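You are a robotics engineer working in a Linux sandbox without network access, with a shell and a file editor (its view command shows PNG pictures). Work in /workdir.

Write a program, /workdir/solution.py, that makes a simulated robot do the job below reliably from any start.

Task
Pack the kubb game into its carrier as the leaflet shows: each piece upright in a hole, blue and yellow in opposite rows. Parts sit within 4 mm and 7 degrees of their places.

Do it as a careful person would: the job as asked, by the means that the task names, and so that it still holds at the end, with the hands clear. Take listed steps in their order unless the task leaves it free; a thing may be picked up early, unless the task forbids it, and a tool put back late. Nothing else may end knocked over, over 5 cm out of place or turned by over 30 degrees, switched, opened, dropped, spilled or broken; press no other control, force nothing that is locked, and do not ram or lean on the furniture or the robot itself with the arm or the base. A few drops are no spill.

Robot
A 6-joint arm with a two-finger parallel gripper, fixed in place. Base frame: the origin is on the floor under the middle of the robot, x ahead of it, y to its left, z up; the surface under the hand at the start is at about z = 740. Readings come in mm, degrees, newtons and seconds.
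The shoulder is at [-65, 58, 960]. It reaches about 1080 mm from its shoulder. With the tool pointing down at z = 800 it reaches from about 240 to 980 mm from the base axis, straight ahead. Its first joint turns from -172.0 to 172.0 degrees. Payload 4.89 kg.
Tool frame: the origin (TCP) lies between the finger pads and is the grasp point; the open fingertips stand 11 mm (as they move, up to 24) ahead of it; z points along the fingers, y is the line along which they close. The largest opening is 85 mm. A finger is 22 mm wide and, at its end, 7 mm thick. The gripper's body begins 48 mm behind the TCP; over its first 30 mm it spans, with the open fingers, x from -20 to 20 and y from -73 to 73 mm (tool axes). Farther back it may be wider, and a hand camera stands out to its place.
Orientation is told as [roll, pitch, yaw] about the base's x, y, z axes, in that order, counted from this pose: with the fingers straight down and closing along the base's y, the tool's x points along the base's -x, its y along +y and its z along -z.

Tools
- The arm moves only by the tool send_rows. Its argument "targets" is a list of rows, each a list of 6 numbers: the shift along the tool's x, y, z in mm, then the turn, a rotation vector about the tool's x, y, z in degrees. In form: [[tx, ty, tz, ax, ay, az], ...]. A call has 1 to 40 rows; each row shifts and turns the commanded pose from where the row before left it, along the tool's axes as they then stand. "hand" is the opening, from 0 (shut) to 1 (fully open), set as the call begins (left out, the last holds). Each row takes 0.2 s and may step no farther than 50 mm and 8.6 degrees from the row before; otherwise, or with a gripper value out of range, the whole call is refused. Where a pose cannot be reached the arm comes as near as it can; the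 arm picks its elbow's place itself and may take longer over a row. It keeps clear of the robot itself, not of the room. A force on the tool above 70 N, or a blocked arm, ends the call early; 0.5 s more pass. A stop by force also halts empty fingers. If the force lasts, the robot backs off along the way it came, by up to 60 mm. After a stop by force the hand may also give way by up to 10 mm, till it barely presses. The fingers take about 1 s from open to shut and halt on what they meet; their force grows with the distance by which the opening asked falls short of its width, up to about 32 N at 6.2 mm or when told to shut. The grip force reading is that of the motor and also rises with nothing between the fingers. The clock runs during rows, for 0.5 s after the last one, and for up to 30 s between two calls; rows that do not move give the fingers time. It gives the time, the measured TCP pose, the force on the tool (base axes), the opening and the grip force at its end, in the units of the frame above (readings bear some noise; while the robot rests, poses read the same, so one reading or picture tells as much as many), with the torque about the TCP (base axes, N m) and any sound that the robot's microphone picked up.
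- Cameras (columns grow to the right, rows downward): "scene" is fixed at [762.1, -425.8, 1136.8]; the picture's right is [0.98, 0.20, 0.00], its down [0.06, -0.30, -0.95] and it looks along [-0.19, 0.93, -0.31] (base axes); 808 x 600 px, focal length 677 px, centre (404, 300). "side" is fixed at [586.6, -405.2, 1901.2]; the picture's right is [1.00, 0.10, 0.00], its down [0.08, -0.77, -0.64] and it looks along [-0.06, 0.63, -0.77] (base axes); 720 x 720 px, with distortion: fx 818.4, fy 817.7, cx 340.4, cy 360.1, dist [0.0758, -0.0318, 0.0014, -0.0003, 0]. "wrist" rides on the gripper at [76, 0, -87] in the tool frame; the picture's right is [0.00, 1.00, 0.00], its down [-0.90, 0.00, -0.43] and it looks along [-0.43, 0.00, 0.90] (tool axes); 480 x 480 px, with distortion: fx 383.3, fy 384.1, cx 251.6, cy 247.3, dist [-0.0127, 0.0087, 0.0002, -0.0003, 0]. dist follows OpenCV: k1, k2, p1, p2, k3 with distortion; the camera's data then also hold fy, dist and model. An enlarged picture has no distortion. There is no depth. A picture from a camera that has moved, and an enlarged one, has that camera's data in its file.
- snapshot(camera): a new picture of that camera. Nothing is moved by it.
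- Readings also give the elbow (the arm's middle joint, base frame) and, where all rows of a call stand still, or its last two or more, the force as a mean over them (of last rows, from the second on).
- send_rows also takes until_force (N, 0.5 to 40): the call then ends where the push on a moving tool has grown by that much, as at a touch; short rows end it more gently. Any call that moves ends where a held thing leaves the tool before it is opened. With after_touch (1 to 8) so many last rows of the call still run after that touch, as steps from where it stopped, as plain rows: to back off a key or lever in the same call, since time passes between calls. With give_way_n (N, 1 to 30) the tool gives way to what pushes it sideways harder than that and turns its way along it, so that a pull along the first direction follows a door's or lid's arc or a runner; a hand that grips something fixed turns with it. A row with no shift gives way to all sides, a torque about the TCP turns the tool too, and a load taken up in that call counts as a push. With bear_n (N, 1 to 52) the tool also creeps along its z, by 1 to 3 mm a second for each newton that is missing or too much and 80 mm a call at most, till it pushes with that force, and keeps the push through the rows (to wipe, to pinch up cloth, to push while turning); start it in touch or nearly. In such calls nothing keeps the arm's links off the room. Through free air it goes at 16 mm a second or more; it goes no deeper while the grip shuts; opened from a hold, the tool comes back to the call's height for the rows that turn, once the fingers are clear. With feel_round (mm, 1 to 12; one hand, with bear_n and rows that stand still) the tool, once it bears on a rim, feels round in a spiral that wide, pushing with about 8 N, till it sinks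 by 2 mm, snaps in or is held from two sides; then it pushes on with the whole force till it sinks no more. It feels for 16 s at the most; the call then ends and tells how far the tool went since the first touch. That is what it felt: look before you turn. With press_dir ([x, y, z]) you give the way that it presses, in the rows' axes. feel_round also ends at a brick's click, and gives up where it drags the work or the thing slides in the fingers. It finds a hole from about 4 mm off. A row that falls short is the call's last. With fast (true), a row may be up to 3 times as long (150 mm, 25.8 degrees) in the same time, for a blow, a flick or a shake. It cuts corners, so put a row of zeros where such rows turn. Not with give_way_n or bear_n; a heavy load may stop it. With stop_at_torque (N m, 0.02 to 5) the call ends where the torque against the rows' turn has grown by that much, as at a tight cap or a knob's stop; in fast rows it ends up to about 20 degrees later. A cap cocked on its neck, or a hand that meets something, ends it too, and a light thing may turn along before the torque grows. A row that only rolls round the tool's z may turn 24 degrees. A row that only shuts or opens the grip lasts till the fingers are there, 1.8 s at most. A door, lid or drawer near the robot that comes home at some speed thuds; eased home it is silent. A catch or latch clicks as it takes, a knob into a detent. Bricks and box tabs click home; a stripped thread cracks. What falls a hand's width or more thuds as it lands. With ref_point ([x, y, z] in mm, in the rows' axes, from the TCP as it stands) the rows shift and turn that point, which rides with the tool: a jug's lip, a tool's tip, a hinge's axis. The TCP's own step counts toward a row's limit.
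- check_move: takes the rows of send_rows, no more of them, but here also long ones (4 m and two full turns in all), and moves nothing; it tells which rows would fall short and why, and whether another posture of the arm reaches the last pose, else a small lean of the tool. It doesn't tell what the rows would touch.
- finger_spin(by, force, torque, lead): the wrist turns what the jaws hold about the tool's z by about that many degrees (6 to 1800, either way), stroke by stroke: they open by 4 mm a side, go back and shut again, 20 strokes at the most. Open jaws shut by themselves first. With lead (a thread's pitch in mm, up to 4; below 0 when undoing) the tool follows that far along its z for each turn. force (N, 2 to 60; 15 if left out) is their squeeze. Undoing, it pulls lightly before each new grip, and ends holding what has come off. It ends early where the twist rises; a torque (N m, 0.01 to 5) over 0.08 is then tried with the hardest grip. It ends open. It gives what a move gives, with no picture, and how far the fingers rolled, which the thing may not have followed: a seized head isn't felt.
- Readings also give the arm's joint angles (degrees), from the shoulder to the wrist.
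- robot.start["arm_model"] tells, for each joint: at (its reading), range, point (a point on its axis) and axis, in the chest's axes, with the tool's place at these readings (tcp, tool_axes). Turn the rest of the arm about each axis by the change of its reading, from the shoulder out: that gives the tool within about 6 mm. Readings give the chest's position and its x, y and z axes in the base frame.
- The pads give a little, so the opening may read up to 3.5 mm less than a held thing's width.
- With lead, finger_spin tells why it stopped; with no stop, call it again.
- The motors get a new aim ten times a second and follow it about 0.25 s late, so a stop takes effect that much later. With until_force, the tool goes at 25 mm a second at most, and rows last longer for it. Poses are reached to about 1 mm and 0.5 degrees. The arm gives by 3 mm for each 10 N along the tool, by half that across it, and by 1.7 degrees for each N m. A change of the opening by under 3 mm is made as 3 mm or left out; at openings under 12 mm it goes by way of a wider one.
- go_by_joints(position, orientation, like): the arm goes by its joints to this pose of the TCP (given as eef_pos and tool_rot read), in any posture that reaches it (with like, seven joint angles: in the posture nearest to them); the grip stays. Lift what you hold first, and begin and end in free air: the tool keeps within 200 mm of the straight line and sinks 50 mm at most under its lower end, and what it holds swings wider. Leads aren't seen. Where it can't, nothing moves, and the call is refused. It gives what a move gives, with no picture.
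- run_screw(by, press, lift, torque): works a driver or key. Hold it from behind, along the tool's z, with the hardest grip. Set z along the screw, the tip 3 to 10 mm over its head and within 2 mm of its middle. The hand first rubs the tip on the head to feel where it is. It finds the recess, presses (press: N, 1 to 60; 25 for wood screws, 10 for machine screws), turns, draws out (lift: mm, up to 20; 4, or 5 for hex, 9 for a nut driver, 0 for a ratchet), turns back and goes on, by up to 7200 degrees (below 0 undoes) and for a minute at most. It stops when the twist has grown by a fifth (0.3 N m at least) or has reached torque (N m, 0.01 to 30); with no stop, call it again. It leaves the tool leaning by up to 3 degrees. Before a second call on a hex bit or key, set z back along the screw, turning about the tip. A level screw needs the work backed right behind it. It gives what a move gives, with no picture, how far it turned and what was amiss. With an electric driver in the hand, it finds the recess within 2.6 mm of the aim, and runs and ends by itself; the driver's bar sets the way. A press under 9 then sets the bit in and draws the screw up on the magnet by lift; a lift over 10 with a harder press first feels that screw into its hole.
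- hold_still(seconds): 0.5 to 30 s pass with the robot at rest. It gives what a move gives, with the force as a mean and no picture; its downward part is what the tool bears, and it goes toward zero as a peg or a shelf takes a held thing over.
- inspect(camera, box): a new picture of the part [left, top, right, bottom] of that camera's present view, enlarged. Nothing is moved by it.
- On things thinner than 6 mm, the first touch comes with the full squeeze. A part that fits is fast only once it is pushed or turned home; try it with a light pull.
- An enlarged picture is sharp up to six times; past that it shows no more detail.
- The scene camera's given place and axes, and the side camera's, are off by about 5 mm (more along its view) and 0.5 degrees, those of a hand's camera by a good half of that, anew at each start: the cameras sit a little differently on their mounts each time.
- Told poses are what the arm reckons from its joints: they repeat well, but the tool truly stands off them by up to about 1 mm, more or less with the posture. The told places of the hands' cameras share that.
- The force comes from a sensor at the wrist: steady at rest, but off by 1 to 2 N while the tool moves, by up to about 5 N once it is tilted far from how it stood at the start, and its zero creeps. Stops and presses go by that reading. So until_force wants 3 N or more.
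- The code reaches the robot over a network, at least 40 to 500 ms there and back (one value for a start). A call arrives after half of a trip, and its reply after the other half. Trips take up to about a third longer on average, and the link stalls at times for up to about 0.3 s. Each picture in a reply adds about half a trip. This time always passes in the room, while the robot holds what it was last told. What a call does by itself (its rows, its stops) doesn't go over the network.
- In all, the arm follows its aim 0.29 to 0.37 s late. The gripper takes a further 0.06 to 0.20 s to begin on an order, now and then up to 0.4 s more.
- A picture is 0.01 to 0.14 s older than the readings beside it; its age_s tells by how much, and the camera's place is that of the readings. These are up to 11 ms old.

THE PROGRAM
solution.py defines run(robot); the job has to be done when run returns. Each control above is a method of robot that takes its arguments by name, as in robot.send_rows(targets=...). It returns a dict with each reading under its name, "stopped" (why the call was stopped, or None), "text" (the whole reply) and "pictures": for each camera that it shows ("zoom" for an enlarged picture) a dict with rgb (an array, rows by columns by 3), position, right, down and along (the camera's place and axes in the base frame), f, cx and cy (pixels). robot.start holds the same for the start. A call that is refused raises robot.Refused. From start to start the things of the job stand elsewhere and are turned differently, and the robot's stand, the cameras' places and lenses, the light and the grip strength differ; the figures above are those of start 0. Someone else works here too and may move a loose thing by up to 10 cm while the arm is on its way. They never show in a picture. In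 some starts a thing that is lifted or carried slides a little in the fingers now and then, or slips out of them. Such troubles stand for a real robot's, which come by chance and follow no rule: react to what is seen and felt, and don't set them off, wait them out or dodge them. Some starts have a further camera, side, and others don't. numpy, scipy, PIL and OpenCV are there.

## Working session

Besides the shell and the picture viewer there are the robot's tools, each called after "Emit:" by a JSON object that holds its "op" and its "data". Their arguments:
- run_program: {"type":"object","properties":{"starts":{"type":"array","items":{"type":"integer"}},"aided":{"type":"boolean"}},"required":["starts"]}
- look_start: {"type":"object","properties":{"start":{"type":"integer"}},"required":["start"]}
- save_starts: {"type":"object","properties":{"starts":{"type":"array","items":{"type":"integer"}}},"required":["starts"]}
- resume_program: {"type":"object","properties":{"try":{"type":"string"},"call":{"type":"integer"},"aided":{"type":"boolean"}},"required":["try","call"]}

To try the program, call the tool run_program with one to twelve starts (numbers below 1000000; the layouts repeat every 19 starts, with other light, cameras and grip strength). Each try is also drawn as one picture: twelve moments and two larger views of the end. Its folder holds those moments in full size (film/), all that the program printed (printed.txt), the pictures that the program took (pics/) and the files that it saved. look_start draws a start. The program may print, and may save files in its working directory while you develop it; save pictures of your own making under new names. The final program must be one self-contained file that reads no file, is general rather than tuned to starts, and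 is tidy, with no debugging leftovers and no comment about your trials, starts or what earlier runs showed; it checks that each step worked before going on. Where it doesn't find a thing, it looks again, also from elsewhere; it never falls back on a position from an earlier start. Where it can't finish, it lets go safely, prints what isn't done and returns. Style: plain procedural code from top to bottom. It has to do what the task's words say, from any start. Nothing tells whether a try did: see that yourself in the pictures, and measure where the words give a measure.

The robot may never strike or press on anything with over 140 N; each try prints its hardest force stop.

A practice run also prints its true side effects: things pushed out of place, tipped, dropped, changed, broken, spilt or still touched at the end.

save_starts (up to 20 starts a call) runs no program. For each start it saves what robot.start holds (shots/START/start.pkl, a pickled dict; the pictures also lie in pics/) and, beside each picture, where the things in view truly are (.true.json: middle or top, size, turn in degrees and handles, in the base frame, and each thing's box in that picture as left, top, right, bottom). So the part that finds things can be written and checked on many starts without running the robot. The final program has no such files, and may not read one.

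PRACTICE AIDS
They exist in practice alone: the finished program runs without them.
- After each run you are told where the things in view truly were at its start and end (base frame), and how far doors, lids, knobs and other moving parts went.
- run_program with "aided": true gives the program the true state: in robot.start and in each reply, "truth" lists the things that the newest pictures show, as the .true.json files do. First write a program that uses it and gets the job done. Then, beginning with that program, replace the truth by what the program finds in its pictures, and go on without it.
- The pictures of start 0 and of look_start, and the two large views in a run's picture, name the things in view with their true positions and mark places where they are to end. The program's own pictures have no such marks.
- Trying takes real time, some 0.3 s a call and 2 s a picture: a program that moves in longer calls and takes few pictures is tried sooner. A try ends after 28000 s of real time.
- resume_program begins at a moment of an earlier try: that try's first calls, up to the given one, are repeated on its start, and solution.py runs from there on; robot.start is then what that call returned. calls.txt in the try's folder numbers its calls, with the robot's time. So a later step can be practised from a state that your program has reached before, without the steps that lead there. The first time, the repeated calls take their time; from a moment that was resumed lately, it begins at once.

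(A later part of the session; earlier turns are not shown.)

```bash
cd /workdir && cat src/40_find.py src/50_plan.py
```

```text
# ---------------------------------------------------------------- finding things

def make_grid(middle, radius, cell):
    return SimpleNamespace(corner=np.array(middle[:2]) - radius, cell=cell, size=int(2 * radius / cell))


def from_above(view, image, grid, z):
    """The image laid onto the level plane at height z."""
    plane = np.c_[[grid.cell, 0, 0], [0, grid.cell, 0], np.r_[grid.corner, z] - view.p]
    lens = np.array([[view.f, 0, view.centre[0]], [0, view.f, view.centre[1]], [0, 0, 1]])
    return cv2.warpPerspective(image, lens @ view.R.T @ plane, (grid.size, grid.size),
                               flags=cv2.INTER_LINEAR | cv2.WARP_INVERSE_MAP)


def spot_carrier(view, grid, z):
    """The best match of the pattern of dark holes in one picture, as (score, carrier)."""
    light = cv2.GaussianBlur(from_above(view, np.log(view.rgb[..., 0] + 15), grid, z), (0, 0), 2.5 / grid.cell)
    seen = from_above(view, np.ones(view.rgb.shape[:2], np.float32), grid, z) > 0.99
    around = [cv2.GaussianBlur(a.astype(np.float32), (0, 0), 25 / grid.cell) for a in (light * seen, seen)]
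    detail = np.clip((light - around[0] / (around[1] + 1e-6)) / 0.3, -1, 1) * seen
    ticks = np.arange(-int(180 / grid.cell), int(180 / grid.cell) + 1) * grid.cell
    best = (-1.0, None)
    for yaw in range(0, 180, 3):
        local = np.stack(np.meshgrid(ticks, ticks), axis=-1) @ turn(yaw * UP)[:2, :2]
        top = np.all(np.abs(local) < HALF["carrier"][:2], axis=-1)
        holes = np.abs(local).max(axis=-1) < HALF["king"][0] + PLAY
        for hole in BLOCK_HOLES:
            holes |= np.abs(local - hole).max(axis=-1) < HALF["blue"][0] + PLAY
        for hole in BATON_HOLES:
            holes |= np.linalg.norm(local - hole, axis=-1) < HALF["baton"][0] + PLAY
        pattern = (top & ~holes) / np.sum(top & ~holes) - holes / holes.sum()
        _, score, _, cell = cv2.minMaxLoc(cv2.filter2D(detail, -1, pattern / 2, borderType=cv2.BORDER_CONSTANT))
        if score > best[0]:
            middle = np.r_[grid.corner + np.array(cell) * grid.cell, z - HALF["carrier"][2]]
            best = (score, make_thing("carrier", middle, turn(yaw * UP)))
    return best


def tint(view, kind):
    """An image that is higher, by about 1, on a thing of this kind than around it."""
    r, g, b = cv2.split(view.rgb)
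    if kind == "yellow":
        return np.clip((np.minimum(g, 1.75 * r - g) - 0.5 * r - 0.6 * b) / (r + 80) / 0.06, -0.6, 1.6)
    if kind == "blue":
        return np.clip((b + 0.5 * g - 1.5 * r) / (g + 25) / 0.5, -0.3, 1.2)
    if kind == "king":
        return np.clip((r - 1.6 * g) / (r + 30) / 0.25, -0.2, 1.2)
    if kind == "baton":
        return np.maximum((1.15 * np.minimum(g, 2.6 * r - 2 * g) - 0.55 * r - 0.55 * b) / 12, -0.3)
    return np.log(np.minimum(r, 1.3 * b) + 30) / 0.3 - 16.5


def masked_tint(view, kind, known):
    """The tint, with NaN where the hand or a thing that is already known covers the picture."""
    covered = np.zeros(view.rgb.shape[:2], np.uint8)
    for p, R, half, _ in solids_of(t for t in known if t.kind != "carrier") + view.blockers:
        corners = p + (CORNERS * half) @ R.T
        if np.all((corners - view.p) @ view.R[:, 2] > 10):
            cv2.fillConvexPoly(covered, cv2.convexHull(project(view, corners).astype(np.int32)), 1)
    covered[[0, -1]] = covered[:, [0, -1]] = 1
    return np.where(covered, np.nan, cv2.GaussianBlur(tint(view, kind), (0, 0), 0.8)).astype(np.float32)


def outline_contrast(kind, p, R, view, image, gap):
    """For many poses: the contrast between gap mm inside and outside the outline, summed along it, and its length."""
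    half = np.array(HALF[kind], float)
    if kind == "baton":
        across = unit(np.cross(view.p - p, R[..., 2]))
        R, half = np.stack([across, np.cross(R[..., 2], across), R[..., 2]], axis=-1), half * [1, 0.75, 1]
    eye = np.einsum("ni,nij->nj", view.p - p, R)
    near, facing = np.where(eye > 0, half, -half), np.abs(eye) > half
    ends = np.zeros((len(p), 6, 2, 3))
    for n, (i, j, k) in enumerate(itertools.permutations(range(3))):
        ends[:, n, :, i] = near[:, i, None]
        ends[:, n, :, j] = np.where(facing[:, i], -near[:, j], near[:, j])[:, None]
        ends[:, n, :, k] = np.outer(facing[:, i] | facing[:, j], [-half[k], half[k]])
    ends = project(view, p[:, None] + ends.reshape(-1, 12, 3) @ R.transpose(0, 2, 1)).astype(np.float32)
    first, along = ends[:, ::2], ends[:, 1::2] - ends[:, ::2]
    scale = (view.f / ((p - view.p) @ view.R[:, 2]))[:, None].astype(np.float32)
    length = np.hypot(along[..., 0], along[..., 1]) + 1e-6
    normal = along[..., ::-1] * np.float32([1, -1])
    side = np.sign(np.einsum("nei,nei->ne", normal, first - project(view, p)[:, None].astype(np.float32)))
    normal *= (side * gap * scale / length)[..., None]
    count = 12 if kind == "leaflet" else 4
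    total, seen = np.zeros(len(p)), np.zeros(len(p))
    for share in (np.arange(count, dtype=np.float32) + 0.5) / count:
        contrast = sample(image, first + share * along - normal) - sample(image, first + share * along + normal)
        weight = np.minimum(length / scale, 90) / count * np.isfinite(contrast)
        total += np.sum(weight * np.tanh(1.5 * np.nan_to_num(contrast)), axis=1)
        seen += weight.sum(axis=1)
    return total, seen


def tint_scores(kind, views, images, p, R, gap):
    """For many poses: how well the thing's tint fills its outline."""
    total, seen = np.zeros(len(p)), np.zeros(len(p))
    for view, image in zip(views, images):
        inside = np.flatnonzero(in_picture(view, project(view, p), -250 if kind == "leaflet" else -20))
        for first in range(0, len(inside), 10000):
            chunk = inside[first:first + 10000]
            contrast, length = outline_contrast(kind, p[chunk], R[chunk], view, image, gap)
            total[chunk] += contrast
            seen[chunk] += length
    return total / (seen + 120)


def edge_field(view):
    """The picture's edges, each pixel as the cosine and sine of twice the edge's angle."""
    rgb = np.clip(100 * np.log(view.rgb / 25 + 1), 0, 255)
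    dx, dy = (cv2.Sobel(rgb, cv2.CV_32F, *order) for order in ((1, 0), (0, 1)))
    doubled = unit(np.dstack([np.sum(dy * dy - dx * dx, axis=2), np.sum(-2 * dx * dy, axis=2)]))
    return doubled * (cv2.Canny(rgb.astype(np.uint8), 12, 28, L2gradient=True) > 0)[..., None]


def edge_scores(models, p, R, gap):
    """For many poses: how well the thing's edges run along those of the pictures, give or take gap mm."""
    scores = np.zeros(len(p))
    for view, field, ends, weights in models:
        blur = 0.6 * gap * view.f / np.linalg.norm(p[0] - view.p)
        field = cv2.GaussianBlur(field, (0, 0), blur) * np.float32(2.5 * blur)
        for first in range(0, len(p), 4000):
            chunk = slice(first, first + 4000)
            pixels, ahead = (project(view, p[chunk, None] + end @ R[chunk].transpose(0, 2, 1)) for end in ends)
            x, y = np.moveaxis(unit(ahead - pixels), -1, 0)
            found = sample(field, pixels)
            scores[chunk] += np.clip(found[..., 0] * (x * x - y * y) + found[..., 1] * 2 * x * y, 0, 0.9) @ weights
    return scores


def climb(score, p, R, stages, vary):
    """Improves the best poses of different places by random steps; a stage is (gap, how many go on)."""
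    for gap, count in stages:
        order = np.argsort(-score(p, R, gap))
        cells = np.c_[p[order] // (3 * gap), np.abs(R[order, 2, 2]) // 0.34]
        keep = order[np.sort(np.unique(cells, axis=0, return_index=True)[1])[:count]]
        p, R = p[keep], R[keep]
        for _ in range(3):
            steps = vary(24 * len(p)) * gap
            steps[::24] = 0
            p, R = np.repeat(p, 24, axis=0) + steps[:, :3], turn(steps[:, 3:]) @ np.repeat(R, 24, axis=0)
            scores = score(p, R, gap)
            best = scores.reshape(-1, 24).argmax(axis=1) + np.arange(0, len(p), 24)
            p, R, scores = p[best], R[best], scores[best]
    return [(scores[i], p[i], R[i]) for i in np.argsort(-scores)]


def seek_nearby(thing, views, others, pivot, spread):
    """Finds a thing that may have shifted, and turned about pivot, by up to spread (given like a freedom)."""
    rng = np.random.default_rng(0)
    models = []
    for view in views:
        points, tangents, _, weights = visible_edges(thing, view, others)
        some = slice(None, None, len(points) // 100 + 1)
        if len(points):
            ends = [(end[some] - thing.p) @ thing.R for end in (points, points + tangents)]
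            models.append((view, edge_field(view), ends, weights[some]))
    moves = rng.uniform(-1, 1, (30000 if thing.kind == "carrier" else 5000, 6)) @ spread.T
    turns = turn(moves[:, 3:])
    free = unit(spread.T).T * np.repeat([0.6, 40 / thing.half.max()], 3)
    found = climb(functools.partial(edge_scores, models), pivot + turns @ (thing.p - pivot) + moves[:, :3],
                  turns @ thing.R, ((4, 40), (2, 15), (1, 6)), lambda count: rng.normal(size=(count, 6)) @ free.T)
    trials = []
    for _, thing.p, thing.R in [(0, thing.p, thing.R)] + found[:4]:
        fit([(thing, 3 * free)], views, others, (2.5, 1.5, 1), VIEW_ERROR)
        share, samples = edge_support(thing, views, others)
        trials.append((share * samples / (samples + 10), thing.p, thing.R))
    _, thing.p, thing.R = max(trials, key=lambda trial: trial[0])


def find_leaflet(views, carrier, shoulder):
    """The leaflet on its stand, which the hand has to keep clear of, or None."""
    rng = np.random.default_rng(0)
    lean = turn([-LEAFLET_LEAN, 0, 0])
    p = carrier.p + rng.uniform(-700, 700, (150000, 3)) * [1, 1, 0]
    p[:, 2] += HALF["leaflet"][2] * lean[2, 2] - carrier.half[2] + 2
    R = turn(np.outer(heading(p - shoulder) - 90 + rng.uniform(-45, 45, len(p)), UP)) @ lean
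    images = [masked_tint(view, "leaflet", []) for view in views]
    score, p, R = climb(functools.partial(tint_scores, "leaflet", views, images), p, R, ((14, 150), (8, 50), (4, 20)),
                        lambda count: rng.normal(size=(count, 6)) * [1, 1, 0, 0, 0, 0.3])[0]
    return make_thing("leaflet", p, R) if score > 0.3 else None


def seed_poses(kind, views, images, grid, table_z, on_board, rng):
    """Standing, lying and, unless on_board, leaning poses where the pictures agree on the piece's tint."""
    half = HALF[kind]
    if on_board:
        heights = table_z + BOARD + np.array(half[:1] if kind == "baton" else half[1:])
    else:
        heights = table_z + half[0] + np.arange(4, 125, 10)
    votes, counts = np.zeros((2, len(heights), grid.size, grid.size), np.float32)
    for view, image in zip(views, images):
        seen = np.isfinite(image).astype(np.float32)
        width = int(110 * view.f / np.linalg.norm(view.p - np.r_[grid.corner + grid.size * grid.cell / 2, table_z]))
        around = cv2.blur(np.nan_to_num(image), (width, width)) / (cv2.blur(seen, (width, width)) + 1e-6)
        both = np.dstack([np.tanh(2 * np.nan_to_num(image - around)), seen])
        for level, z in enumerate(heights):
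            laid = from_above(view, both, grid, z)
            votes[level] += laid[..., 0]
            counts[level] += laid[..., 1]
    chance = np.maximum(votes / (counts + 0.7), 1e-3).astype(float).ravel() ** 4
    level, row, column = np.unravel_index(rng.choice(len(chance), 60000, p=chance / chance.sum()), votes.shape)
    p = np.c_[grid.corner + (np.c_[column, row] + rng.uniform(-0.5, 0.5, (len(row), 2))) * grid.cell, heights[level]]
    if on_board:
        posture = 1 - level
    else:
        posture = rng.choice(3, len(p), p=(0.05, 0.55, 0.4) if kind == "baton" else (0.25, 0.35, 0.4))
    tilt = np.choose(posture, [0.0, 90.0, rng.uniform(10, 90, len(p))])
    roll = np.where(rng.random(len(p)) < 0.4 * (posture == 2), rng.uniform(0, 90, len(p)), 0)
    R = Rotation.from_euler("ZXZ", np.c_[rng.uniform(0, 360, len(p)), tilt, roll], degrees=True).as_matrix()
    above = p[:, 2] - np.abs(R[:, 2]) @ half > table_z - 8
    return p[above], R[above]


def lowest(thing):
    if thing.kind == "baton":
        return thing.p[2] - abs(thing.R[2, 2]) * thing.half[2] - np.hypot(*thing.R[2, :2]) * thing.half[0]
    return thing.p[2] - np.abs(thing.R[2]) @ thing.half


def levelling_turn(piece):
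    """The least turn that makes the piece stand or lie level."""
    axis = piece.R[:, np.argmax(np.abs(piece.R[2]))]
    if piece.kind == "baton" and abs(piece.R[2, 2]) < 0.71:
        axis = unit(UP - piece.R[2, 2] * piece.R[:, 2])
    axis = axis * np.sign(axis[2])
    return unit(np.cross(axis, UP)) * angle_between(axis, UP)


def turn_crown_up(king, views):
    """Turns the king's own z toward the end that shows the yellow crown."""
    votes = []
    for flip in (0, 180):
        studs = np.array([s[0] for s in solids_of([make_thing("king", king.p, king.R @ turn([flip, 0, 0]))])[1:]])
        values = [0.0]
        for view in views:
            pixels = project(view, studs)
            seen = in_picture(view, pixels, 2) & ~hidden_by(solids_of([king])[:1] + view.blockers, view.p, studs, 1.0)
            values += list(sample(tint(view, "yellow"), pixels[None])[0][seen] - 0.2)
        votes.append(np.mean(values))
    if votes[1] > votes[0]:
        king.R = king.R @ turn([180, 0, 0])


def refine_piece(piece, views, others, table_z):
    """Fits a roughly placed piece and tells how well the edges bear it out. Resting level on a board or on the table
    is preferred to any other pose."""
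    views = [view for view in views if in_picture(view, project(view, piece.p), -60)]
    p, R, level = piece.p, piece.R, levelling_turn(piece)
    trials = []
    for floor, weight in ((table_z + BOARD, 1.0), (table_z, 0.93), (None, 0.85)):
        piece.p, piece.R, free = p, R, freedom((4, 4, 4), (5, 5, 5))
        if floor is not None:
            piece.R, free = turn(level) @ R, freedom((4, 4, 0.1), (0.05, 0.05, 5))
            if np.linalg.norm(level) > 15 or abs(lowest(piece) - floor) > 14:
                continue
            piece.p = p + (floor - lowest(piece)) * UP
        fit([(piece, free)], views, others, (6, 4, 3, 2, 1.5), VIEW_ERROR)
        share, samples = edge_support(piece, views, others)
        trials.append((weight * share * samples / (samples + 8), piece.p, piece.R))
    support, piece.p, piece.R = max(trials, key=lambda trial: trial[0])
    return support


def find_pieces(kind, wanted, views, known, grid, table_z, on_board):
    """Up to so many pieces of one kind, other than the known things, within the grid."""
    rng = np.random.default_rng(len(views))
    found = []

    def vary(count):
        steps = rng.normal(size=(count, 6)) * np.repeat([0.6, 45 / HALF[kind][2]], 3)
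        steps[::1 if on_board else 2, 2:5] = 0
        steps[::2, 5] *= 1 if kind == "baton" else 2
        return steps

    while len(found) < wanted:
        before = len(found)
        images = [masked_tint(view, kind, known + found) for view in views]
        p, R = seed_poses(kind, views, images, grid, table_z, on_board, rng)
        tried = []
        stages = (7, 200), (4.5, 100), (3, 60)
        for score, *pose in climb(functools.partial(tint_scores, kind, views, images), p, R, stages, vary):
            piece = make_thing(kind, *pose)
            if len(found) == wanted or score < 0.25 or len(tried) > wanted + 8:
                break
            if overlaps(piece, known + found, 8) or any(np.linalg.norm(piece.p - q) < 5 for q in tried):
                continue
            tried.append(piece.p)
            support = refine_piece(piece, views, known + found, table_z)
            DEBUG and print("   cand", kind, on_board, round(score, 2), round(support, 2), piece.p.round(), piece.R[:, 2].round(2))
            if support > SURE[kind] and lowest(piece) > table_z - 4 and not overlaps(piece, known + found, 4):
                found.append(piece)
                if kind == "king":
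                    turn_crown_up(piece, views)
        if len(found) == before:
            break
    return found


# ---------------------------------------------------------------- planning

@functools.lru_cache(maxsize=None)
def hand_skin(opening):
    """Points on the hand, in the tool frame; all but the fingers get a small margin."""
    solids = hand_solids(np.zeros(3), np.eye(3), opening)
    grown = [(p, R, half + 1.5, is_round) for p, R, half, is_round in solids[4:]]
    return np.vstack([skin_of(solids[:4], 6), skin_of(grown[:-1], 12), skin_of(grown[-1:], 16)])


def obstacles(job, but=None):
    solids = solids_of(thing for thing in [job.carrier] + job.pieces if thing is not None and thing is not but)
    if job.leaflet is not None:
        sheet = job.leaflet
        top = sheet.p + sheet.half[2] * sheet.R[:, 2]
        solids += [(sheet.p, sheet.R, sheet.half + 10, False),
                   (np.r_[top[:2], sheet.p[2]], sheet.R @ turn([LEAFLET_LEAN, 0, 0]), sheet.half + [0, 30, -25], False)]
    return solids


def clearance(job, p, R, skin, solids):
    """For an array of tool poses: how far the skin and the arm's wrist keep off the solids; -1 if out of reach."""
    room = np.full(len(p), -1.0)
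    reached = within_reach(job.arm, p, R)
    if reached.any():
        p, R = p[reached], R[reached]
        points = p[:, None] + skin @ R.transpose(0, 2, 1)
        joints = solve_arm(job.arm, p, R)[1]
        links = np.concatenate([joints[:, 1:] + share * (joints[:, :-1] - joints[:, 1:]) for share in (0, 0.2, 0.5)], 1)
        room[reached] = np.min([distance_to(solids, points).min(axis=1),
                                distance_to(solids, links, LINK_RADIUS + 30).min(axis=1) - LINK_RADIUS,
                                points[:, skin[:, 2] < -16, 2].min(axis=1) - job.table_z - BOARD,
                                links[..., 2].min(axis=1) - LINK_RADIUS - job.table_z - BOARD], axis=0)
    return room


def pose_costs(job, p, R, opening, solids):
    """How awkward it is to come straight down to each pose; infinite where it can't be done."""
    tilt = angle_between(R[..., 2], -UP)
    fair = (tilt < 62) & within_reach(job.arm, p + LIFT * UP, R)
    room = np.full(len(p), -1.0)
    room[fair] = clearance(job, p[fair], R[fair], hand_skin(opening), solids)
    angles = solve_arm(job.arm, p, R)[0]
    costs = (16 / np.clip(room, 0.1, 16) + (tilt / 50) ** 2 + (20 / np.maximum(angles[:, 2], 1)) ** 2
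             + ((angles[:, 4] - 90) / 70) ** 4 + (angles[:, 5] / 200) ** 2)
    return np.where(room > 1.0, costs, np.inf)


def grip_on(piece, lean, depth):
    """The tool's pose on a piece whose z points up: depth under its top and leaning about the closing line, with the
    camera on the low side if lean is negative. The pads don't stick out past the piece, so it may lie on a board."""
    sine, cosine = np.sin(np.radians(abs(lean))), np.cos(np.radians(lean))
    corner = tip_reach(2 * piece.half[0]) * sine + 11 * abs(cosine)
    aside = (corner - BITE) * np.clip(lean / 30, -1, 1)
    return np.array([aside, 0, piece.half[2] - depth]), turn([0, lean, 0]) @ TOOL_DOWN


def like_turns(piece):
    """All the frames in which the piece looks the same."""
    R, step = piece.R, 90
    if piece.kind == "baton" and abs(R[2, 2]) > 0.95:
        step = 30
    elif piece.kind == "baton":
        level = unit(np.cross(UP, R[:, 2]))
        R, step = np.c_[np.cross(level, R[:, 2]), level, R[:, 2]], 180
    flips = (0,) if piece.kind == "king" else (0, 180)
    return np.array([R @ turn([flip, 0, 0]) @ turn(spin * UP) for flip in flips for spin in range(0, 360, step)])


def best_pose(job, piece, grip, places, turns, gaps, extra):
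    """The cheapest of the tool poses that have this grip on the piece, were it at one of the places and turns, or
    None. gaps are the spaces to try between the open pads and the piece."""
    p, R = places + turns @ grip[0], turns @ grip[1]
    solids, best = obstacles(job, piece), None
    for rank, gap in enumerate(gaps):
        if best is not None and best.cost < 3 + 2.5 * rank:
            break
        opening = 2 * (piece.half[0] + gap)
        costs = pose_costs(job, p, R, opening, solids) + 2.5 * rank + extra
        i = costs.argmin()
        if costs[i] < (np.inf if best is None else best.cost):
            best = SimpleNamespace(cost=costs[i], p=p[i], R=R[i], opening=opening, frame=turns[i], grip=grip,
                                   piece=piece, hole=None)
    return best


def cheapest(choices):
    return min((choice for choice in choices if choice is not None), key=lambda choice: choice.cost, default=None)


def plan_pick(job, piece, grip):
    """The best way to get this grip on the piece; ways that have failed cost more."""
    turns = like_turns(piece)
    p, R = piece.p + turns @ grip[0], turns @ grip[1]
    failed = sum((np.linalg.norm(p - pick.p, axis=1) < 12) & (np.sum(R * pick.R, axis=(1, 2)) > 2.9)
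                 for pick in job.failed_picks)
    return best_pose(job, piece, grip, piece.p, turns, (7.0, 3.0), 3.0 * failed)


def seat_of(job, kind, hole):
    """Where the middle of a packed piece is."""
    return job.carrier.p + job.carrier.R @ np.r_[hole, job.carrier.half[2] - HOLE_DEPTH + HALF[kind][2]]


def assign_holes(job):
    """Each kind's holes, from the far end to the near one, so that a leaning hand finds its side free."""
    away = np.copysign(1, (job.carrier.p - job.arm.shoulder) @ job.carrier.R)
    holes = {"yellow": [hole for hole in BLOCK_HOLES if hole[1] * away[1] > 0], "king": [KING_HOLE],
             "blue": [hole for hole in BLOCK_HOLES if hole[1] * away[1] < 0], "baton": BATON_HOLES}
    return {kind: sorted(row, key=lambda hole: -hole[0] * away[0]) for kind, row in holes.items()}


def free_holes(job, kind):
    taken = [piece.hole for piece in job.pieces]
    return [hole for hole in job.holes[kind] if hole not in taken]


def plan_place(job, piece, grip):
    """The best way to put the piece, so gripped, into a hole, the first free one preferred. A piece can only slide
    across the closing line, so the scene camera should look along that line."""
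    turns = job.carrier.R @ turn(np.outer(np.arange(0, 360, 15 if piece.kind == "baton" else 90), UP))
    sight = unit((job.carrier.p - job.whole_view["scene"].p) * [1, 1, 0])
    blind = (turns[:, :, 0] @ sight) ** 4 * (1.5 if piece.kind == "baton" else 0.3)
    others = solids_of(t for t in job.pieces if t is not piece)
    best = None
    for rank, hole in enumerate(free_holes(job, piece.kind)):
        if best is not None and best.cost < 10 * rank + 2:
            break
        seat = seat_of(job, piece.kind, hole)
        shaft = (seat + 60 * UP, job.carrier.R, piece.half + 60 * UP, piece.kind == "baton")
        place = best_pose(job, piece, grip, seat, turns, (4.0, 2.0), blind + 10 * rank)
        if place is not None and distance_to(others, skin_of([shaft], 10)).min() > 2:
            place.hole, place.spin = hole, job.carrier.R.T @ place.frame
            best = cheapest([best, place])
    return best


def plan_packing(job, pieces):
    """The easiest way to take one of these like pieces to a hole, or None."""
    plans, depths = [], DEPTHS[pieces[0].kind]
    for lean, depth in itertools.product(LEANS, depths):
        pick = cheapest(plan_pick(job, piece, grip_on(piece, lean, depth)) for piece in pieces)
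        place = pick and plan_place(job, pick.piece, pick.grip)
        if place is not None:
            cost = pick.cost + place.cost + max(lean, 0) / 8 + depths.index(depth)
            plans.append(SimpleNamespace(cost=cost, pick=pick, place=place))
    return cheapest(plans)


def plan_rest(job, piece, grip, keep_clear=()):
    """A free place on the blocks' board for a piece in this grip, from which it can then be taken to be packed."""
    if len(job.board_spots) < 2:
        return None
    stands = piece.kind != "baton" and grip[1][2, 2] < -0.7
    solids = obstacles(job, piece)
    spots = job.rng.dirichlet(np.full(len(job.board_spots), 0.12), 1000) @ job.board_spots
    spots += piece.half[2 if stands else 0] * UP
    turns = turn(np.outer(job.rng.uniform(0, 360, len(spots)), UP))
    turns = turns @ turn([0, 0 if stands else np.copysign(90, grip[1][0, 2]), 0])
    skin = spots[:, None] + (skin_of(solids_of([piece]), 10) - piece.p) @ piece.R @ turns.transpose(0, 2, 1)
    room = distance_to(solids + list(keep_clear), skin).min(axis=1)
    some = [i for i in np.argsort(-room)[:250] if room[i] > 8]
    if not some:
        return None
    spots, turns = spots[some], turns[some]
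    next_grips = [grip_on(piece, lean, DEPTHS[piece.kind][0]) for lean in ((0, -20) if stands else (-45, -52))]
    next_costs = np.min([pose_costs(job, spots + frames @ p, frames @ R, 2 * piece.half[0] + 14, solids)
                         for p, R in next_grips for frames in (turns, turns @ turn(180 * UP))], axis=0)
    return best_pose(job, piece, grip, spots, turns, (5.0,), next_costs + 30 / room[some])


def plan_setting_aside(job, piece, price, keep_clear=()):
    """A plan to move the piece to a better place on the board, or None."""
    grips = [grip_on(piece, lean, DEPTHS[piece.kind][0]) for lean in LEANS]
    if abs(piece.R[2, 2]) < 0.9:
        grips += [grip_on(piece, lean, share * piece.half[2])
                  for lean in (-90, -75, -105, -60, -120, -135) for share in (1.0, 0.6, 1.4, 0.2, 1.8)]
    picks = [pick for pick in (plan_pick(job, piece, grip) for grip in grips) if pick is not None]
    for pick in sorted(picks, key=lambda pick: pick.cost + abs(pick.grip[0][2]) / 60)[:3]:
        place = plan_rest(job, piece, pick.grip, keep_clear)
        if place is not None:
            return SimpleNamespace(cost=pick.cost + place.cost + price, pick=pick, place=place)
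    return None


def plans_for_neighbours(job, piece):
    """Plans to set aside a loose piece that, alone or with a second one, keeps the hand from this piece."""
    near = [t for t in job.pieces if t is not piece and t.hole is None and np.linalg.norm(t.p - piece.p) < 160]
    plans = []
    for count in (1, 2):
        for gone in itertools.permutations(near, count):
            cleared = SimpleNamespace(**vars(job))
            cleared.pieces = [t for t in job.pieces if not any(t is other for other in gone)]
            pick = cheapest(plan_pick(cleared, piece, grip_on(piece, lean, DEPTHS[piece.kind][0]))
                            for lean in (-52, -25, 0))
            if pick is None or pick.cost > 7:
                continue
            hand = hand_solids(pick.p, pick.R, pick.opening)
            if all(distance_to(hand, skin_of(solids_of([t]), 8)).min() < 8 for t in gone):
                plans.append(plan_setting_aside(job, gone[0], 3 + 3 * count + pick.cost, hand))
        if any(plans):
            break
    return plans


def plan_step(job, pieces):
    """The next move for these like pieces: to pack one or, where that is tight, first to move it or a neighbour."""
    plans = [plan_packing(job, pieces)]
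    if plans[0] is None or plans[0].pick.cost > 8:
        for piece in pieces:
            if plan_place(job, piece, grip_on(piece, -45, DEPTHS[piece.kind][1])) is not None:
                plans += [plan_setting_aside(job, piece, 8)] + plans_for_neighbours(job, piece)
    return cheapest(plans)


def plan_route(job, start, goal, skin, solids):
    """Poses that lead up, across and down to the goal, as low as keeps well clear; else the clearest, or None."""
    ends = clearance(job, np.array([start[0], goal[0]]), np.array([start[1], goal[1]]), skin, solids)
    inward = [unit((job.arm.shoulder - p) * [1, 1, 0]) for p, _ in (start, goal)]
    best = (min(2.0, ends.min() - 1), None)
    for rise, *pulls in sorted(itertools.product(range(0, 361, 30), (0, 80, 200), (0, 80, 200)), key=sum):
        level = min(start[0][2], goal[0][2]) + rise
        tops = [(np.r_[p[:2], max(p[2], level)] + pull * way, R) for (p, R), pull, way in zip((start, goal), pulls, inward)]
        p, R = path_through(job.arm, [start] + tops + [goal])
        if not within_reach(job.arm, p[1:], R[1:]).all():
            continue
        legs = [start if pulls[0] else tops[0]] + tops + [goal if pulls[1] else tops[1]]
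        room = clearance(job, *path_through(job.arm, legs, 20), skin, solids).min()
        if room > best[0]:
            best = (room, tops + [goal])
        if room > 24:
            break
    return best[1]
```

```bash
cd /workdir && cat src/60_robot.py src/65_track.py src/70_act.py src/90_run.py dev/tail.py mk.sh ev.sh
```

```text
# ---------------------------------------------------------------- moving and looking

def tool_pose(job):
    turned = Rotation.from_euler("xyz", job.reading["tool_rot"], degrees=True).as_matrix()
    return np.array(job.reading["eef_pos"], float), turned @ TOOL_DOWN


def move(job, poses, opening=None, step=45.0, rest=1, **options):
    """Takes the tool, and the held piece with it, through the poses; False if it was stopped on the way."""
    p, R = tool_pose(job)
    rows = []
    if poses:
        for next_p, next_R in zip(*path_through(job.arm, [(p, R)] + list(poses), step)):
            rows.append(np.r_[(next_p - p) @ R, turn_vector(R.T @ next_R)].tolist())
            p, R = next_p, next_R
    rows += [[0.0] * 6] * rest
    if opening is not None:
        options["hand"] = float(min(opening / FULL_OPENING, 1.0))
    for first in range(0, len(rows), 40):
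        job.reading = job.robot.send_rows(targets=rows[first:first + 40], **options)
        if job.reading["stopped"]:
            break
    if job.held is not None:
        p, R = tool_pose(job)
        job.held.R = R @ job.grip[1].T
        job.held.p = p - job.held.R @ job.grip[0]
    return not job.reading["stopped"]


def rise(job, height, **options):
    p, R = tool_pose(job)
    return move(job, [(p + height * UP, R)], **options)


def note_grip(job):
    """Stores the tool's pose in the held piece's frame."""
    p, R = tool_pose(job)
    job.grip = (p - job.held.p) @ job.held.R, job.held.R.T @ R


def still_held(job):
    return abs(job.reading["opening"] + 1 - 2 * job.held.half[0]) < 4


def travel(job, goal, opening=None):
    """Goes to the goal over everything that is known; False if there is no way or the arm was stopped."""
    start = tool_pose(job)
    skins = [hand_skin(round(width)) for width in (job.reading["opening"], opening) if width is not None]
    if job.held is not None:
        skins.append((skin_of(solids_of([job.held]), 12) - start[0]) @ start[1])
    route = plan_route(job, start, goal, np.vstack(skins), obstacles(job, job.held))
    return route is not None and move(job, route, opening)


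def look(job, camera, things=None):
    """A new picture, enlarged to just show the things if some are given."""
    p, R = tool_pose(job)
    whole = job.whole_view[camera]
    size = np.array(whole.rgb.shape[1::-1])
    low, high = np.zeros(2), size
    if things:
        if camera == "wrist":
            whole.told_p, whole.told_R = p + R @ CAMERA_AT, R @ CAMERA_AXES
        place_view(whole, np.zeros(6))
        pixels = project(whole, np.vstack([t.p + (CORNERS * (t.half + 12)) @ t.R.T for t in things]))
        span = size * np.clip(np.max(np.ptp(pixels, axis=0) / size), 0.17, 1)
        low = np.clip((pixels.min(axis=0) + pixels.max(axis=0) - span) / 2, 0, size - span)
        high = low + span
    picture = job.robot.inspect(camera=camera, box=np.r_[low, high].round().astype(int).tolist())["pictures"]["zoom"]
    joints = [(joint, np.eye(3), np.full(3, 55.0), False) for joint in solve_arm(job.arm, p, R)[1]]
    return make_view(picture, camera, whole.mount, hand_solids(p, R, job.reading["opening"]) + joints)


def look_from(job, target, distance, yaw, pitch, things=None):
    """A list of the wrist picture that faces the target, or an empty one if the arm can't get there. yaw counts from
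    the side that faces the robot. The pose is drawn in or pushed out till it is within reach and clear."""
    outward = unit((target - job.arm.shoulder) * [1, 1, 0])
    R = turn((heading(outward) + yaw) * UP) @ turn([0, pitch, 0]) @ TOOL_DOWN
    p = target - R @ (CAMERA_AT + distance * CAMERA_AXES[:, 2])
    places = p - np.outer(sorted(range(-300, 500, 20), key=abs), outward)
    turns = np.tile(R, (len(places), 1, 1))
    fair = clearance(job, places, turns, hand_skin(FULL_OPENING), obstacles(job)) > 25
    fair &= solve_arm(job.arm, places, turns)[0][:, 2] > 25
    if fair.any() and travel(job, (places[fair.argmax()], R), FULL_OPENING):
        return [look(job, "wrist", things)]
    return []


# ---------------------------------------------------------------- keeping track of things

def things_of(job):
    return [job.carrier] + job.pieces + ([job.leaflet] if job.leaflet else [])


def loose_pieces(job, kind=None):
    return [t for t in job.pieces if t.hole is None and t is not job.held and kind in (None, t.kind)]


def missing(job, kind):
    return COUNT[kind] - sum(piece.kind == kind for piece in job.pieces)


def forget(job, piece):
    job.pieces = [other for other in job.pieces if other is not piece]
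    job.lost_at = np.r_[piece.p[:2], job.table_z + 20]
    if piece is job.held:
        job.held = None


def follow_carrier(job):
    for piece in job.pieces:
        if piece.hole is not None:
            piece.p, piece.R = seat_of(job, piece.kind, piece.hole), job.carrier.R


def hole_under(job, piece):
    """The hole, of those meant for it, in which the piece stands upright and fully down, or None."""
    upright = piece.R[2, 2] if piece.kind == "king" else abs(piece.R[2, 2])
    for hole in job.holes[piece.kind]:
        if upright > np.cos(np.radians(5)) and np.linalg.norm(piece.p - seat_of(job, piece.kind, hole)) < 4:
            return hole
    return None


def track_carrier(job, views):
    """Checks that the carrier is where it was, and finds it again if not; False if these views don't show it."""
    carrier = job.carrier
    was = carrier.p, carrier.R
    share, samples = edge_support(carrier, views, things_of(job))
    DEBUG and share < .85 and print("  carrier", round(share, 2), samples)
    if share > 0.65 or samples < 60:
        return True
    seek_nearby(carrier, views, things_of(job), carrier.p, freedom((130, 130, 0), (0, 0, 40)))
    follow_carrier(job)
    fit([(carrier, freedom((3, 3, 0.1), (0.02, 0.02, 2)))], views, things_of(job), (4, 3, 2, 1.5, 1), VIEW_ERROR)
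    follow_carrier(job)
    share, samples = edge_support(carrier, views, things_of(job))
    DEBUG and print("  carrier again", round(share, 2), samples, (carrier.p - was[0]).round(1))
    if share > 0.65 and samples >= 60:
        return True
    carrier.p, carrier.R = was
    follow_carrier(job)
    return False


def drop_moved_pieces(job, views):
    """Forgets the loose pieces that these views should show but don't."""
    for piece in loose_pieces(job):
        share, samples = edge_support(piece, views, things_of(job))
        if samples > 25 and share < SURE[piece.kind] - 0.1:
            was = piece.p
            support = refine_piece(piece, views, things_of(job), job.table_z)
            DEBUG and print("  doubt", piece.kind, was.round(), round(share, 2), samples, round(support, 2), (piece.p - was).round(1))
            if support < SURE[piece.kind]:
                forget(job, piece)


def add_missing_pieces(job, views, middle, radius):
    for on_board, kind in itertools.product((True, False), ("king", "blue", "yellow", "baton")):
        job.pieces += find_pieces(kind, missing(job, kind), views, things_of(job), make_grid(middle, radius, 5),
                                  job.table_z, on_board)


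def sweep(job, middle, passes):
    """Wrist pictures from high up along an arc round the robot, to and fro; a pass is (yaw, pitch, bearings)."""
    views = []
    for yaw, pitch, bearings in passes:
        targets = job.arm.shoulder + turn(np.outer(bearings, UP)) @ (middle - job.arm.shoulder)
        if np.linalg.norm(targets[[0, -1]] - tool_pose(job)[0], axis=1).argmin():
            targets = targets[::-1]
        for target in targets:
            views += look_from(job, target, 480, yaw, pitch)
    return views


def survey(job):
    """Finds the carrier, the leaflet and the pieces, and on them the cameras' true mounts; False with no carrier."""
    top = TABLE_Z + 2 * HALF["carrier"][2]
    rise(job, max(TABLE_Z + 360 - tool_pose(job)[0][2], 0))
    score, carrier = spot_carrier(look(job, "scene"), make_grid(job.arm.shoulder, 1100, 4), top)
    if score < 0.35:
        views = sweep(job, np.r_[tool_pose(job)[0][:2], top], [(0, 10, range(-80, 81, 20))])
        score, carrier = max((spot_carrier(view, make_grid(view.p, 500, 3), top) for view in views),
                             key=lambda spotted: spotted[0], default=(0, None))
        if score < 0.35:
            return False
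    views = sweep(job, carrier.p, [(-120, 25, range(-38, 39, 19)), (-30, 12, range(-33, 34, 22))])
    job.leaflet = find_leaflet(views + [look(job, "scene")], carrier, job.arm.shoulder)
    job.carrier = carrier = max((spot_carrier(view, make_grid(carrier.p, 300, 3), top) for view in views),
                                key=lambda spotted: spotted[0], default=(0, carrier))[1]
    close = [view for yaw, pitch in ((-110, 5), (0, -15), (110, 5)) for view in look_from(job, carrier.p, 350, yaw, pitch)]
    views += close
    free = freedom((10, 10, 3), (0.05, 0.05, 3))
    fit([(carrier, free)], close, [], (10, 8, 6, 4, 3, 2), VIEW_ERROR, MOUNT_ERROR)
    fit([(carrier, free)], views, [], (3, 2, 1.5, 1), VIEW_ERROR, MOUNT_ERROR)
    job.table_z = lowest(carrier)
    add_missing_pieces(job, views, carrier.p, 750)
    for camera in set(job.whole_view) - {"wrist"}:
        view = look(job, camera, [carrier])
        top = carrier.p + carrier.half[2] * UP
        score, seen = spot_carrier(view, make_grid(top, 260, 2), top[2])
        if score > 0.35:
            right, down = (project(view, np.r_[seen.p[:2], top[2]]) - project(view, top)) / view.f
            view.mount[3:5] = np.degrees([down, -right])
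            place_view(view, np.zeros(6))
        fit([(carrier, 0 * free)], [view], things_of(job), (4, 3, 3, 2, 1.5), None, MOUNT_ERROR)
        views += [view, look(job, camera, things_of(job))]
    fit([(thing, freedom((3, 3, 0.3), (0.05, 0.05, 3))) for thing in [carrier] + job.pieces], views, things_of(job),
        (4, 3, 2, 1.5, 1, 1), VIEW_ERROR, MOUNT_ERROR)
    job.table_z = lowest(carrier)
    job.holes = assign_holes(job)
    spots = np.array([np.r_[t.p[:2], job.table_z + BOARD] for t in job.pieces
                      if t.kind in ("yellow", "blue") and abs(lowest(t) - job.table_z - BOARD) < 2]).reshape(-1, 3)
    job.board_spots = spots + 5 * unit(spots.mean(axis=0) - spots)
    return True


def search(job, thorough):
    """Looks from several sides round the place where something went missing, or over the whole table."""
    if thorough:
        middle, radius = job.carrier.p, 750
        views = sweep(job, middle, [(job.rng.uniform(-140, 140), 20, range(-48, 49, 16)) for _ in range(2)])
    else:
        middle, radius = job.lost_at, 300
        yaws = np.array([-100, 0, 100]) * np.copysign(1, solve_arm(job.arm, *tool_pose(job))[0][5])
        views = [view for yaw in yaws + job.rng.uniform(-25, 25) for view in look_from(job, middle, 400, yaw, 10)]
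    views.append(look(job, "scene", things_of(job)))
    job.lost_at = None
    track_carrier(job, views)
    drop_moved_pieces(job, views)
    add_missing_pieces(job, views, middle, radius)
    for piece in loose_pieces(job):
        piece.hole = hole_under(job, piece)
    if not any(missing(job, kind) for kind in ORDER):
        job.lost_at = None


def measure_in_hand(job):
    """Measures the held piece and the carrier together; False if the piece's edges don't bear the result out."""
    piece, carrier = job.held, job.carrier
    views = [look(job, "wrist")] + [look(job, camera, [piece, carrier]) for camera in job.whole_view if camera != "wrist"]
    if not track_carrier(job, views):
        return False
    p, R = tool_pose(job)
    errors = {"wrist": (0.1, 0.03), "scene": (1.0, 0.02), "side": (1.0, 0.02)}
    was = piece.p, piece.R, carrier.p
    DEBUG and note("in_hand", job, views)
    seek_nearby(piece, views, things_of(job), p + 8 * R[:, 2], freedom((22, 0, 22), (0, 25, 0), R))
    fit([(piece, freedom((1.5, 0.3, 1.5), (0.15, 1.5, 0.2), R)), (carrier, freedom((0.5, 0.5, 0.3), (0.02, 0.02, 0.15)))],
        views, things_of(job), (2, 1.5, 1, 1), errors)
    follow_carrier(job)
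    note_grip(job)
    share, samples = edge_support(piece, views, things_of(job))
    DEBUG and print("  in hand", ((piece.p - was[0]) @ was[1]).round(1), (turn_vector(piece.R @ was[1].T) @ was[1]).round(1), "carrier", (carrier.p - was[2]).round(1),
                    [tuple(np.round(edge_support(piece, [v], things_of(job)), 2).tolist()) for v in views])
    return share > SURE[piece.kind] - 0.1


# ---------------------------------------------------------------- taking and placing

def pick_up(job, plan):
    """Takes the plan's piece after a close look; False if things weren't as expected."""
    piece, pick = plan.piece, plan.pick
    if not travel(job, (pick.p + LIFT * UP, pick.R), pick.opening):
        return False
    views = [look(job, "wrist"), look(job, "scene", [t for t in job.pieces if np.linalg.norm(t.p - piece.p) < 200])]
    DEBUG and note("hover", job, views, piece)
    drop_moved_pieces(job, views)
    if job.lost_at is not None:
        return False
    was = piece.p
    if piece.kind == "baton":
        seek_nearby(piece, views, things_of(job), piece.p, freedom((0, 0, 40), (0, 0, 0), piece.R))
    support = refine_piece(piece, views, things_of(job), job.table_z)
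    DEBUG and print("  close", round(support, 2), (piece.p - was).round(1))
    if support < SURE[piece.kind]:
        forget(job, piece)
        return False
    piece.R = max(like_turns(piece), key=lambda frame: np.sum(frame * pick.frame))
    p, R = piece.p + piece.R @ pick.grip[0], piece.R @ pick.grip[1]
    if clearance(job, p[None], R[None], hand_skin(pick.opening), obstacles(job, piece))[0] < 0.3:
        return False
    move(job, [(p + (LIFT - 10) * UP, R)], rest=0)
    if not move(job, [(p, R)], step=5, until_force=6):
        move(job, [(p + LIFT * UP, R)])
        forget(job, piece)
        return False
    move(job, [], 0, rest=3)
    job.held = piece
    if still_held(job):
        p, R = tool_pose(job)
        piece.p = piece.p - (piece.p - p) @ R[:, 1] * R[:, 1]
        piece.R = turn(np.degrees(np.cross(piece.R[:, 1], R[:, 1]))) @ piece.R
        note_grip(job)
        DEBUG and note("gripped", job, [look(job, "wrist")], piece)
        if rise(job, LIFT, step=25, rest=0) and still_held(job):
            return True
    forget(job, piece)
    move(job, [], max(pick.opening, job.reading["opening"] + 6), rest=2)
    rise(job, LIFT)
    return False


def aim(job, hole, spin, height):
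    """The tool pose that holds the piece upright with its foot at this height above the carrier's top."""
    frame = job.carrier.R @ spin
    return seat_of(job, job.held.kind, hole) + (HOLE_DEPTH + height) * UP + frame @ job.grip[0], frame @ job.grip[1]


def foot_of(piece):
    return piece.p - piece.half[2] * piece.R[:, 2]


def foot_height(job):
    return (foot_of(job.held) - job.carrier.p) @ job.carrier.R[:, 2] - job.carrier.half[2]


def shift(job, by, **options):
    p, R = tool_pose(job)
    return move(job, [(p + by, R)], **options)


def insert(job, hole, spin):
    """Lowers the held piece into the hole by touch, trying a little aside when it meets the rim."""
    move(job, [aim(job, hole, spin, 6)], step=20)
    nudges = [np.zeros(3)] * 3
    if hole in (job.holes[job.held.kind][0], job.holes["baton"][3]):
        nudges = [d * job.held.R[:, 1 * (job.held.kind == "blue")] for d in (1.2, 1.8, 2.5, 3.5)] + nudges
    for attempt, nudge in enumerate(nudges):
        wanted = seat_of(job, job.held.kind, hole) + (HOLE_DEPTH + 3 - job.held.half[2]) * UP
        for _ in range(3):
            shift(job, wanted + nudge - foot_of(job.held))
            if np.linalg.norm((wanted + nudge - foot_of(job.held))[:2]) < 0.5:
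                break
        if not still_held(job):
            return False
        free = job.reading
        off = ((foot_of(job.held) - wanted) @ job.held.R).round(1)
        ok = rise(job, -8, step=1.2, rest=2, until_force=4)
        if not ok:
            rise(job, -2, rest=3)
        force = np.subtract(job.reading["mean force"], free["mean force"] if "mean force" in free else free["contact_force"])
        torque = 1000 * np.subtract(job.reading["torque"], free["torque"]) - np.cross(foot_of(job.held) - tool_pose(job)[0], force)
        touch = np.cross(UP, torque) / max(force[2], 1.0)
        print("   try", off, "entered" if ok else "RIM", ((foot_of(job.held) - wanted) @ job.held.R).round(1), "F", (force @ job.held.R).round(1), "at", (touch @ job.held.R).round(1) * (not ok))
        if ok and not nudge.any():
            rise(job, 3 - HOLE_DEPTH - foot_height(job), step=4, rest=0, until_force=12)
            rise(job, -3 - HOLE_DEPTH - foot_height(job), step=1, rest=0, until_force=4)
            DEBUG and print("   bottom", foot_height(job).round(1), np.subtract(job.reading["contact_force"], free["contact_force"]).round(1))
            if foot_height(job) < 3 - HOLE_DEPTH:
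                return True
        rise(job, 7 - foot_height(job), step=10)
        if not (still_held(job) and measure_in_hand(job)):
            return False
        move(job, [aim(job, hole, spin, 6)], step=20)
    return False


def pack_held(job, plan):
    """Carries the held piece to its hole, puts it in and lets go; False if it is still held or was lost."""
    piece, hole, spin = job.held, plan.hole, job.carrier.R.T @ plan.place.frame
    high = 2 * piece.half[2] - HOLE_DEPTH + 15
    for height in (high, 8):
        if not (travel(job, aim(job, hole, spin, height)) and still_held(job) and measure_in_hand(job)):
            return False
    if not insert(job, hole, spin):
        return False
    job.held, piece.hole = None, hole
    follow_carrier(job)
    move(job, [], plan.place.opening, rest=2)
    rise(job, LIFT, step=30)
    return True


def set_down(job, place):
    """Stands or lays the held piece on the board and lets go; False if it is still held or was lost."""
    middle = place.p - place.frame @ place.grip[0]
    p, R = middle + place.frame @ job.grip[0], place.frame @ job.grip[1]
    if not (travel(job, (p + 20 * UP, R)) and still_held(job)):
        return False
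    rise(job, -24, step=2, rest=0, until_force=3)
    job.held = None
    move(job, [], place.opening, rest=2)
    rise(job, LIFT, step=30)
    return True


# ---------------------------------------------------------------- the job

def run(robot):
    job = SimpleNamespace(robot=robot, reading=robot.start, arm=read_arm(robot.start), rng=np.random.default_rng(0),
                          whole_view={camera: make_view(picture, camera, np.zeros(6), [])
                                      for camera, picture in robot.start["pictures"].items()},
                          table_z=TABLE_Z, carrier=None, leaflet=None, pieces=[], held=None, grip=None, lost_at=None)
    if not survey(job):
        print("Nothing is packed: the carrier was not found.")
        return
    DEBUG and note("survey", job, [])
    DEBUG and print("survey", [missing(job, kind) for kind in ORDER], job.table_z)
    for kind in ORDER:
        for _ in range(COUNT[kind] + 5):
            if not free_holes(job, kind):
                break
            if job.lost_at is not None or not loose_pieces(job, kind):
                search(job, job.lost_at is None)
                DEBUG and print("search", [missing(job, kind) for kind in ORDER])
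                continue
            plan = plan_step(job, loose_pieces(job, kind))
            if plan is None:
                print("no plan", kind)
                break
            DEBUG and print(plan.piece.kind, plan.piece.p.round(), plan.hole, plan.lean, round(plan.pick.cost), round(plan.place.cost), job.reading["time_s"])
            if not pick_up(job, plan):
                DEBUG and print("  PICK FAILED", job.reading["stopped"], job.reading["opening"])
                plan.piece.failures += 1
                continue
            if not (set_down(job, plan.place) if plan.hole is None else pack_held(job, plan)):
                DEBUG and print("  PLACE FAILED", job.reading["stopped"], job.reading["opening"])
                if still_held(job):
                    return
                forget(job, job.held)


DEBUG = True
import pickle, copy, time, traceback
CALLS = [0]; NOTES = []; OUT = []; SHORT = []
_print = print
def print(*a):
    OUT.append(f"[{CALLS[0]}] " + " ".join(str(x) for x in a))
_mv = make_view
def make_view(*a):
    v = _mv(*a); v.call = CALLS[0]; VIEWS[v.call] = (v.camera, v.blockers); return v
VIEWS = {}
def note(tag, job, views, piece=None):
    d = {k: v for k, v in vars(job).items() if k not in ("robot", "whole_view", "reading")}
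    d["reading"] = {k: v for k, v in job.reading.items() if k != "pictures"}
    NOTES.append(copy.deepcopy((tag, CALLS[0], d, [v.call for v in views], piece, {c: v.mount for c, v in job.whole_view.items()})))
class Spy:
    def __init__(s, r): s.r = r; s.start = r.start; s.Refused = r.Refused
    def __getattr__(s, n):
        def f(**k):
            CALLS[0] += 1; r = getattr(s.r, n)(**k)
            if n != "inspect":
                extra = {a: b for a, b in r.items() if a not in ("stopped", "text", "time_s", "eef_pos", "tool_rot", "contact_force", "torque", "opening", "grasp_force", "joint angles", "elbow", "pictures", "chest position", "chest axes", "truth")}
                if (r["stopped"] and "until_force" not in k) or any(not a.startswith(("mean", "joints allow", "stopped in")) for a in extra): print("  !!", r["stopped"], extra, r["opening"], r["eef_pos"])
                TEXTS.append(f"[{CALLS[0]}] {n} {len(k.get('targets', []))} { {a: b for a, b in k.items() if a != 'targets'} }\n{r['text']}")
            return r
        return f
TEXTS = []
_run = run
def run(robot):
    np.set_printoptions(suppress=True)
    t0 = time.process_time()
    try: _run(Spy(robot))
    except Exception: print("CRASH", traceback.format_exc()[-700:])
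    open("log.txt", "w").write("\n".join(OUT) + "\n"); open("texts.txt", "w").write("\n".join(TEXTS))
    pickle.dump((NOTES, VIEWS), open("notes.pkl", "wb"))
    _print("calls", CALLS[0], "cpu", round(time.process_time() - t0), OUT[-1][-300:])
cat /workdir/src/*.py /workdir/dev/tail.py > /workdir/solution.py; python -m pyflakes /workdir/solution.py 2>/dev/null; python -m py_compile /workdir/solution.py
# unusual events in the logs of a run
for d in /workdir/runs/$1_start*; do echo "== ${d##*/}"; python - $d <<'PY'
import re,sys
last=''
for l in open(sys.argv[1]+'/log.txt'):
    l=re.sub(r' +',' ',l.rstrip()).replace('-0. ','0 ').replace(' 0. ',' 0 ')
    n=[float(x) for x in re.findall(r'-?\d+\.?\d*',l)][1:]
    w=l.split()[1] if len(l.split())>1 else ''
    if w in('yellow','blue','king','baton'):
        last=l
        if 'None' in l: print(l); last=''
        continue
    if w=='cand' or (w=='bottom' and n[0]<-30.5) or (w=='try' and 'entered' in l) or (w=='survey' and not any(n[:4])): continue
    if w=='close' and n[0]>.7 and max(map(abs,n[1:]))<3: continue
    if w=='in' and max(map(abs,n[:9]))<2 and min([a for a,b in zip(n[9::2],n[10::2]) if b>20]+[1])>.7: continue
    if w=='carrier' and 'again' not in l and n[0]>.75: continue
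    if last: print(last); last=''
    print('  ',l[:170])
PY
done
```

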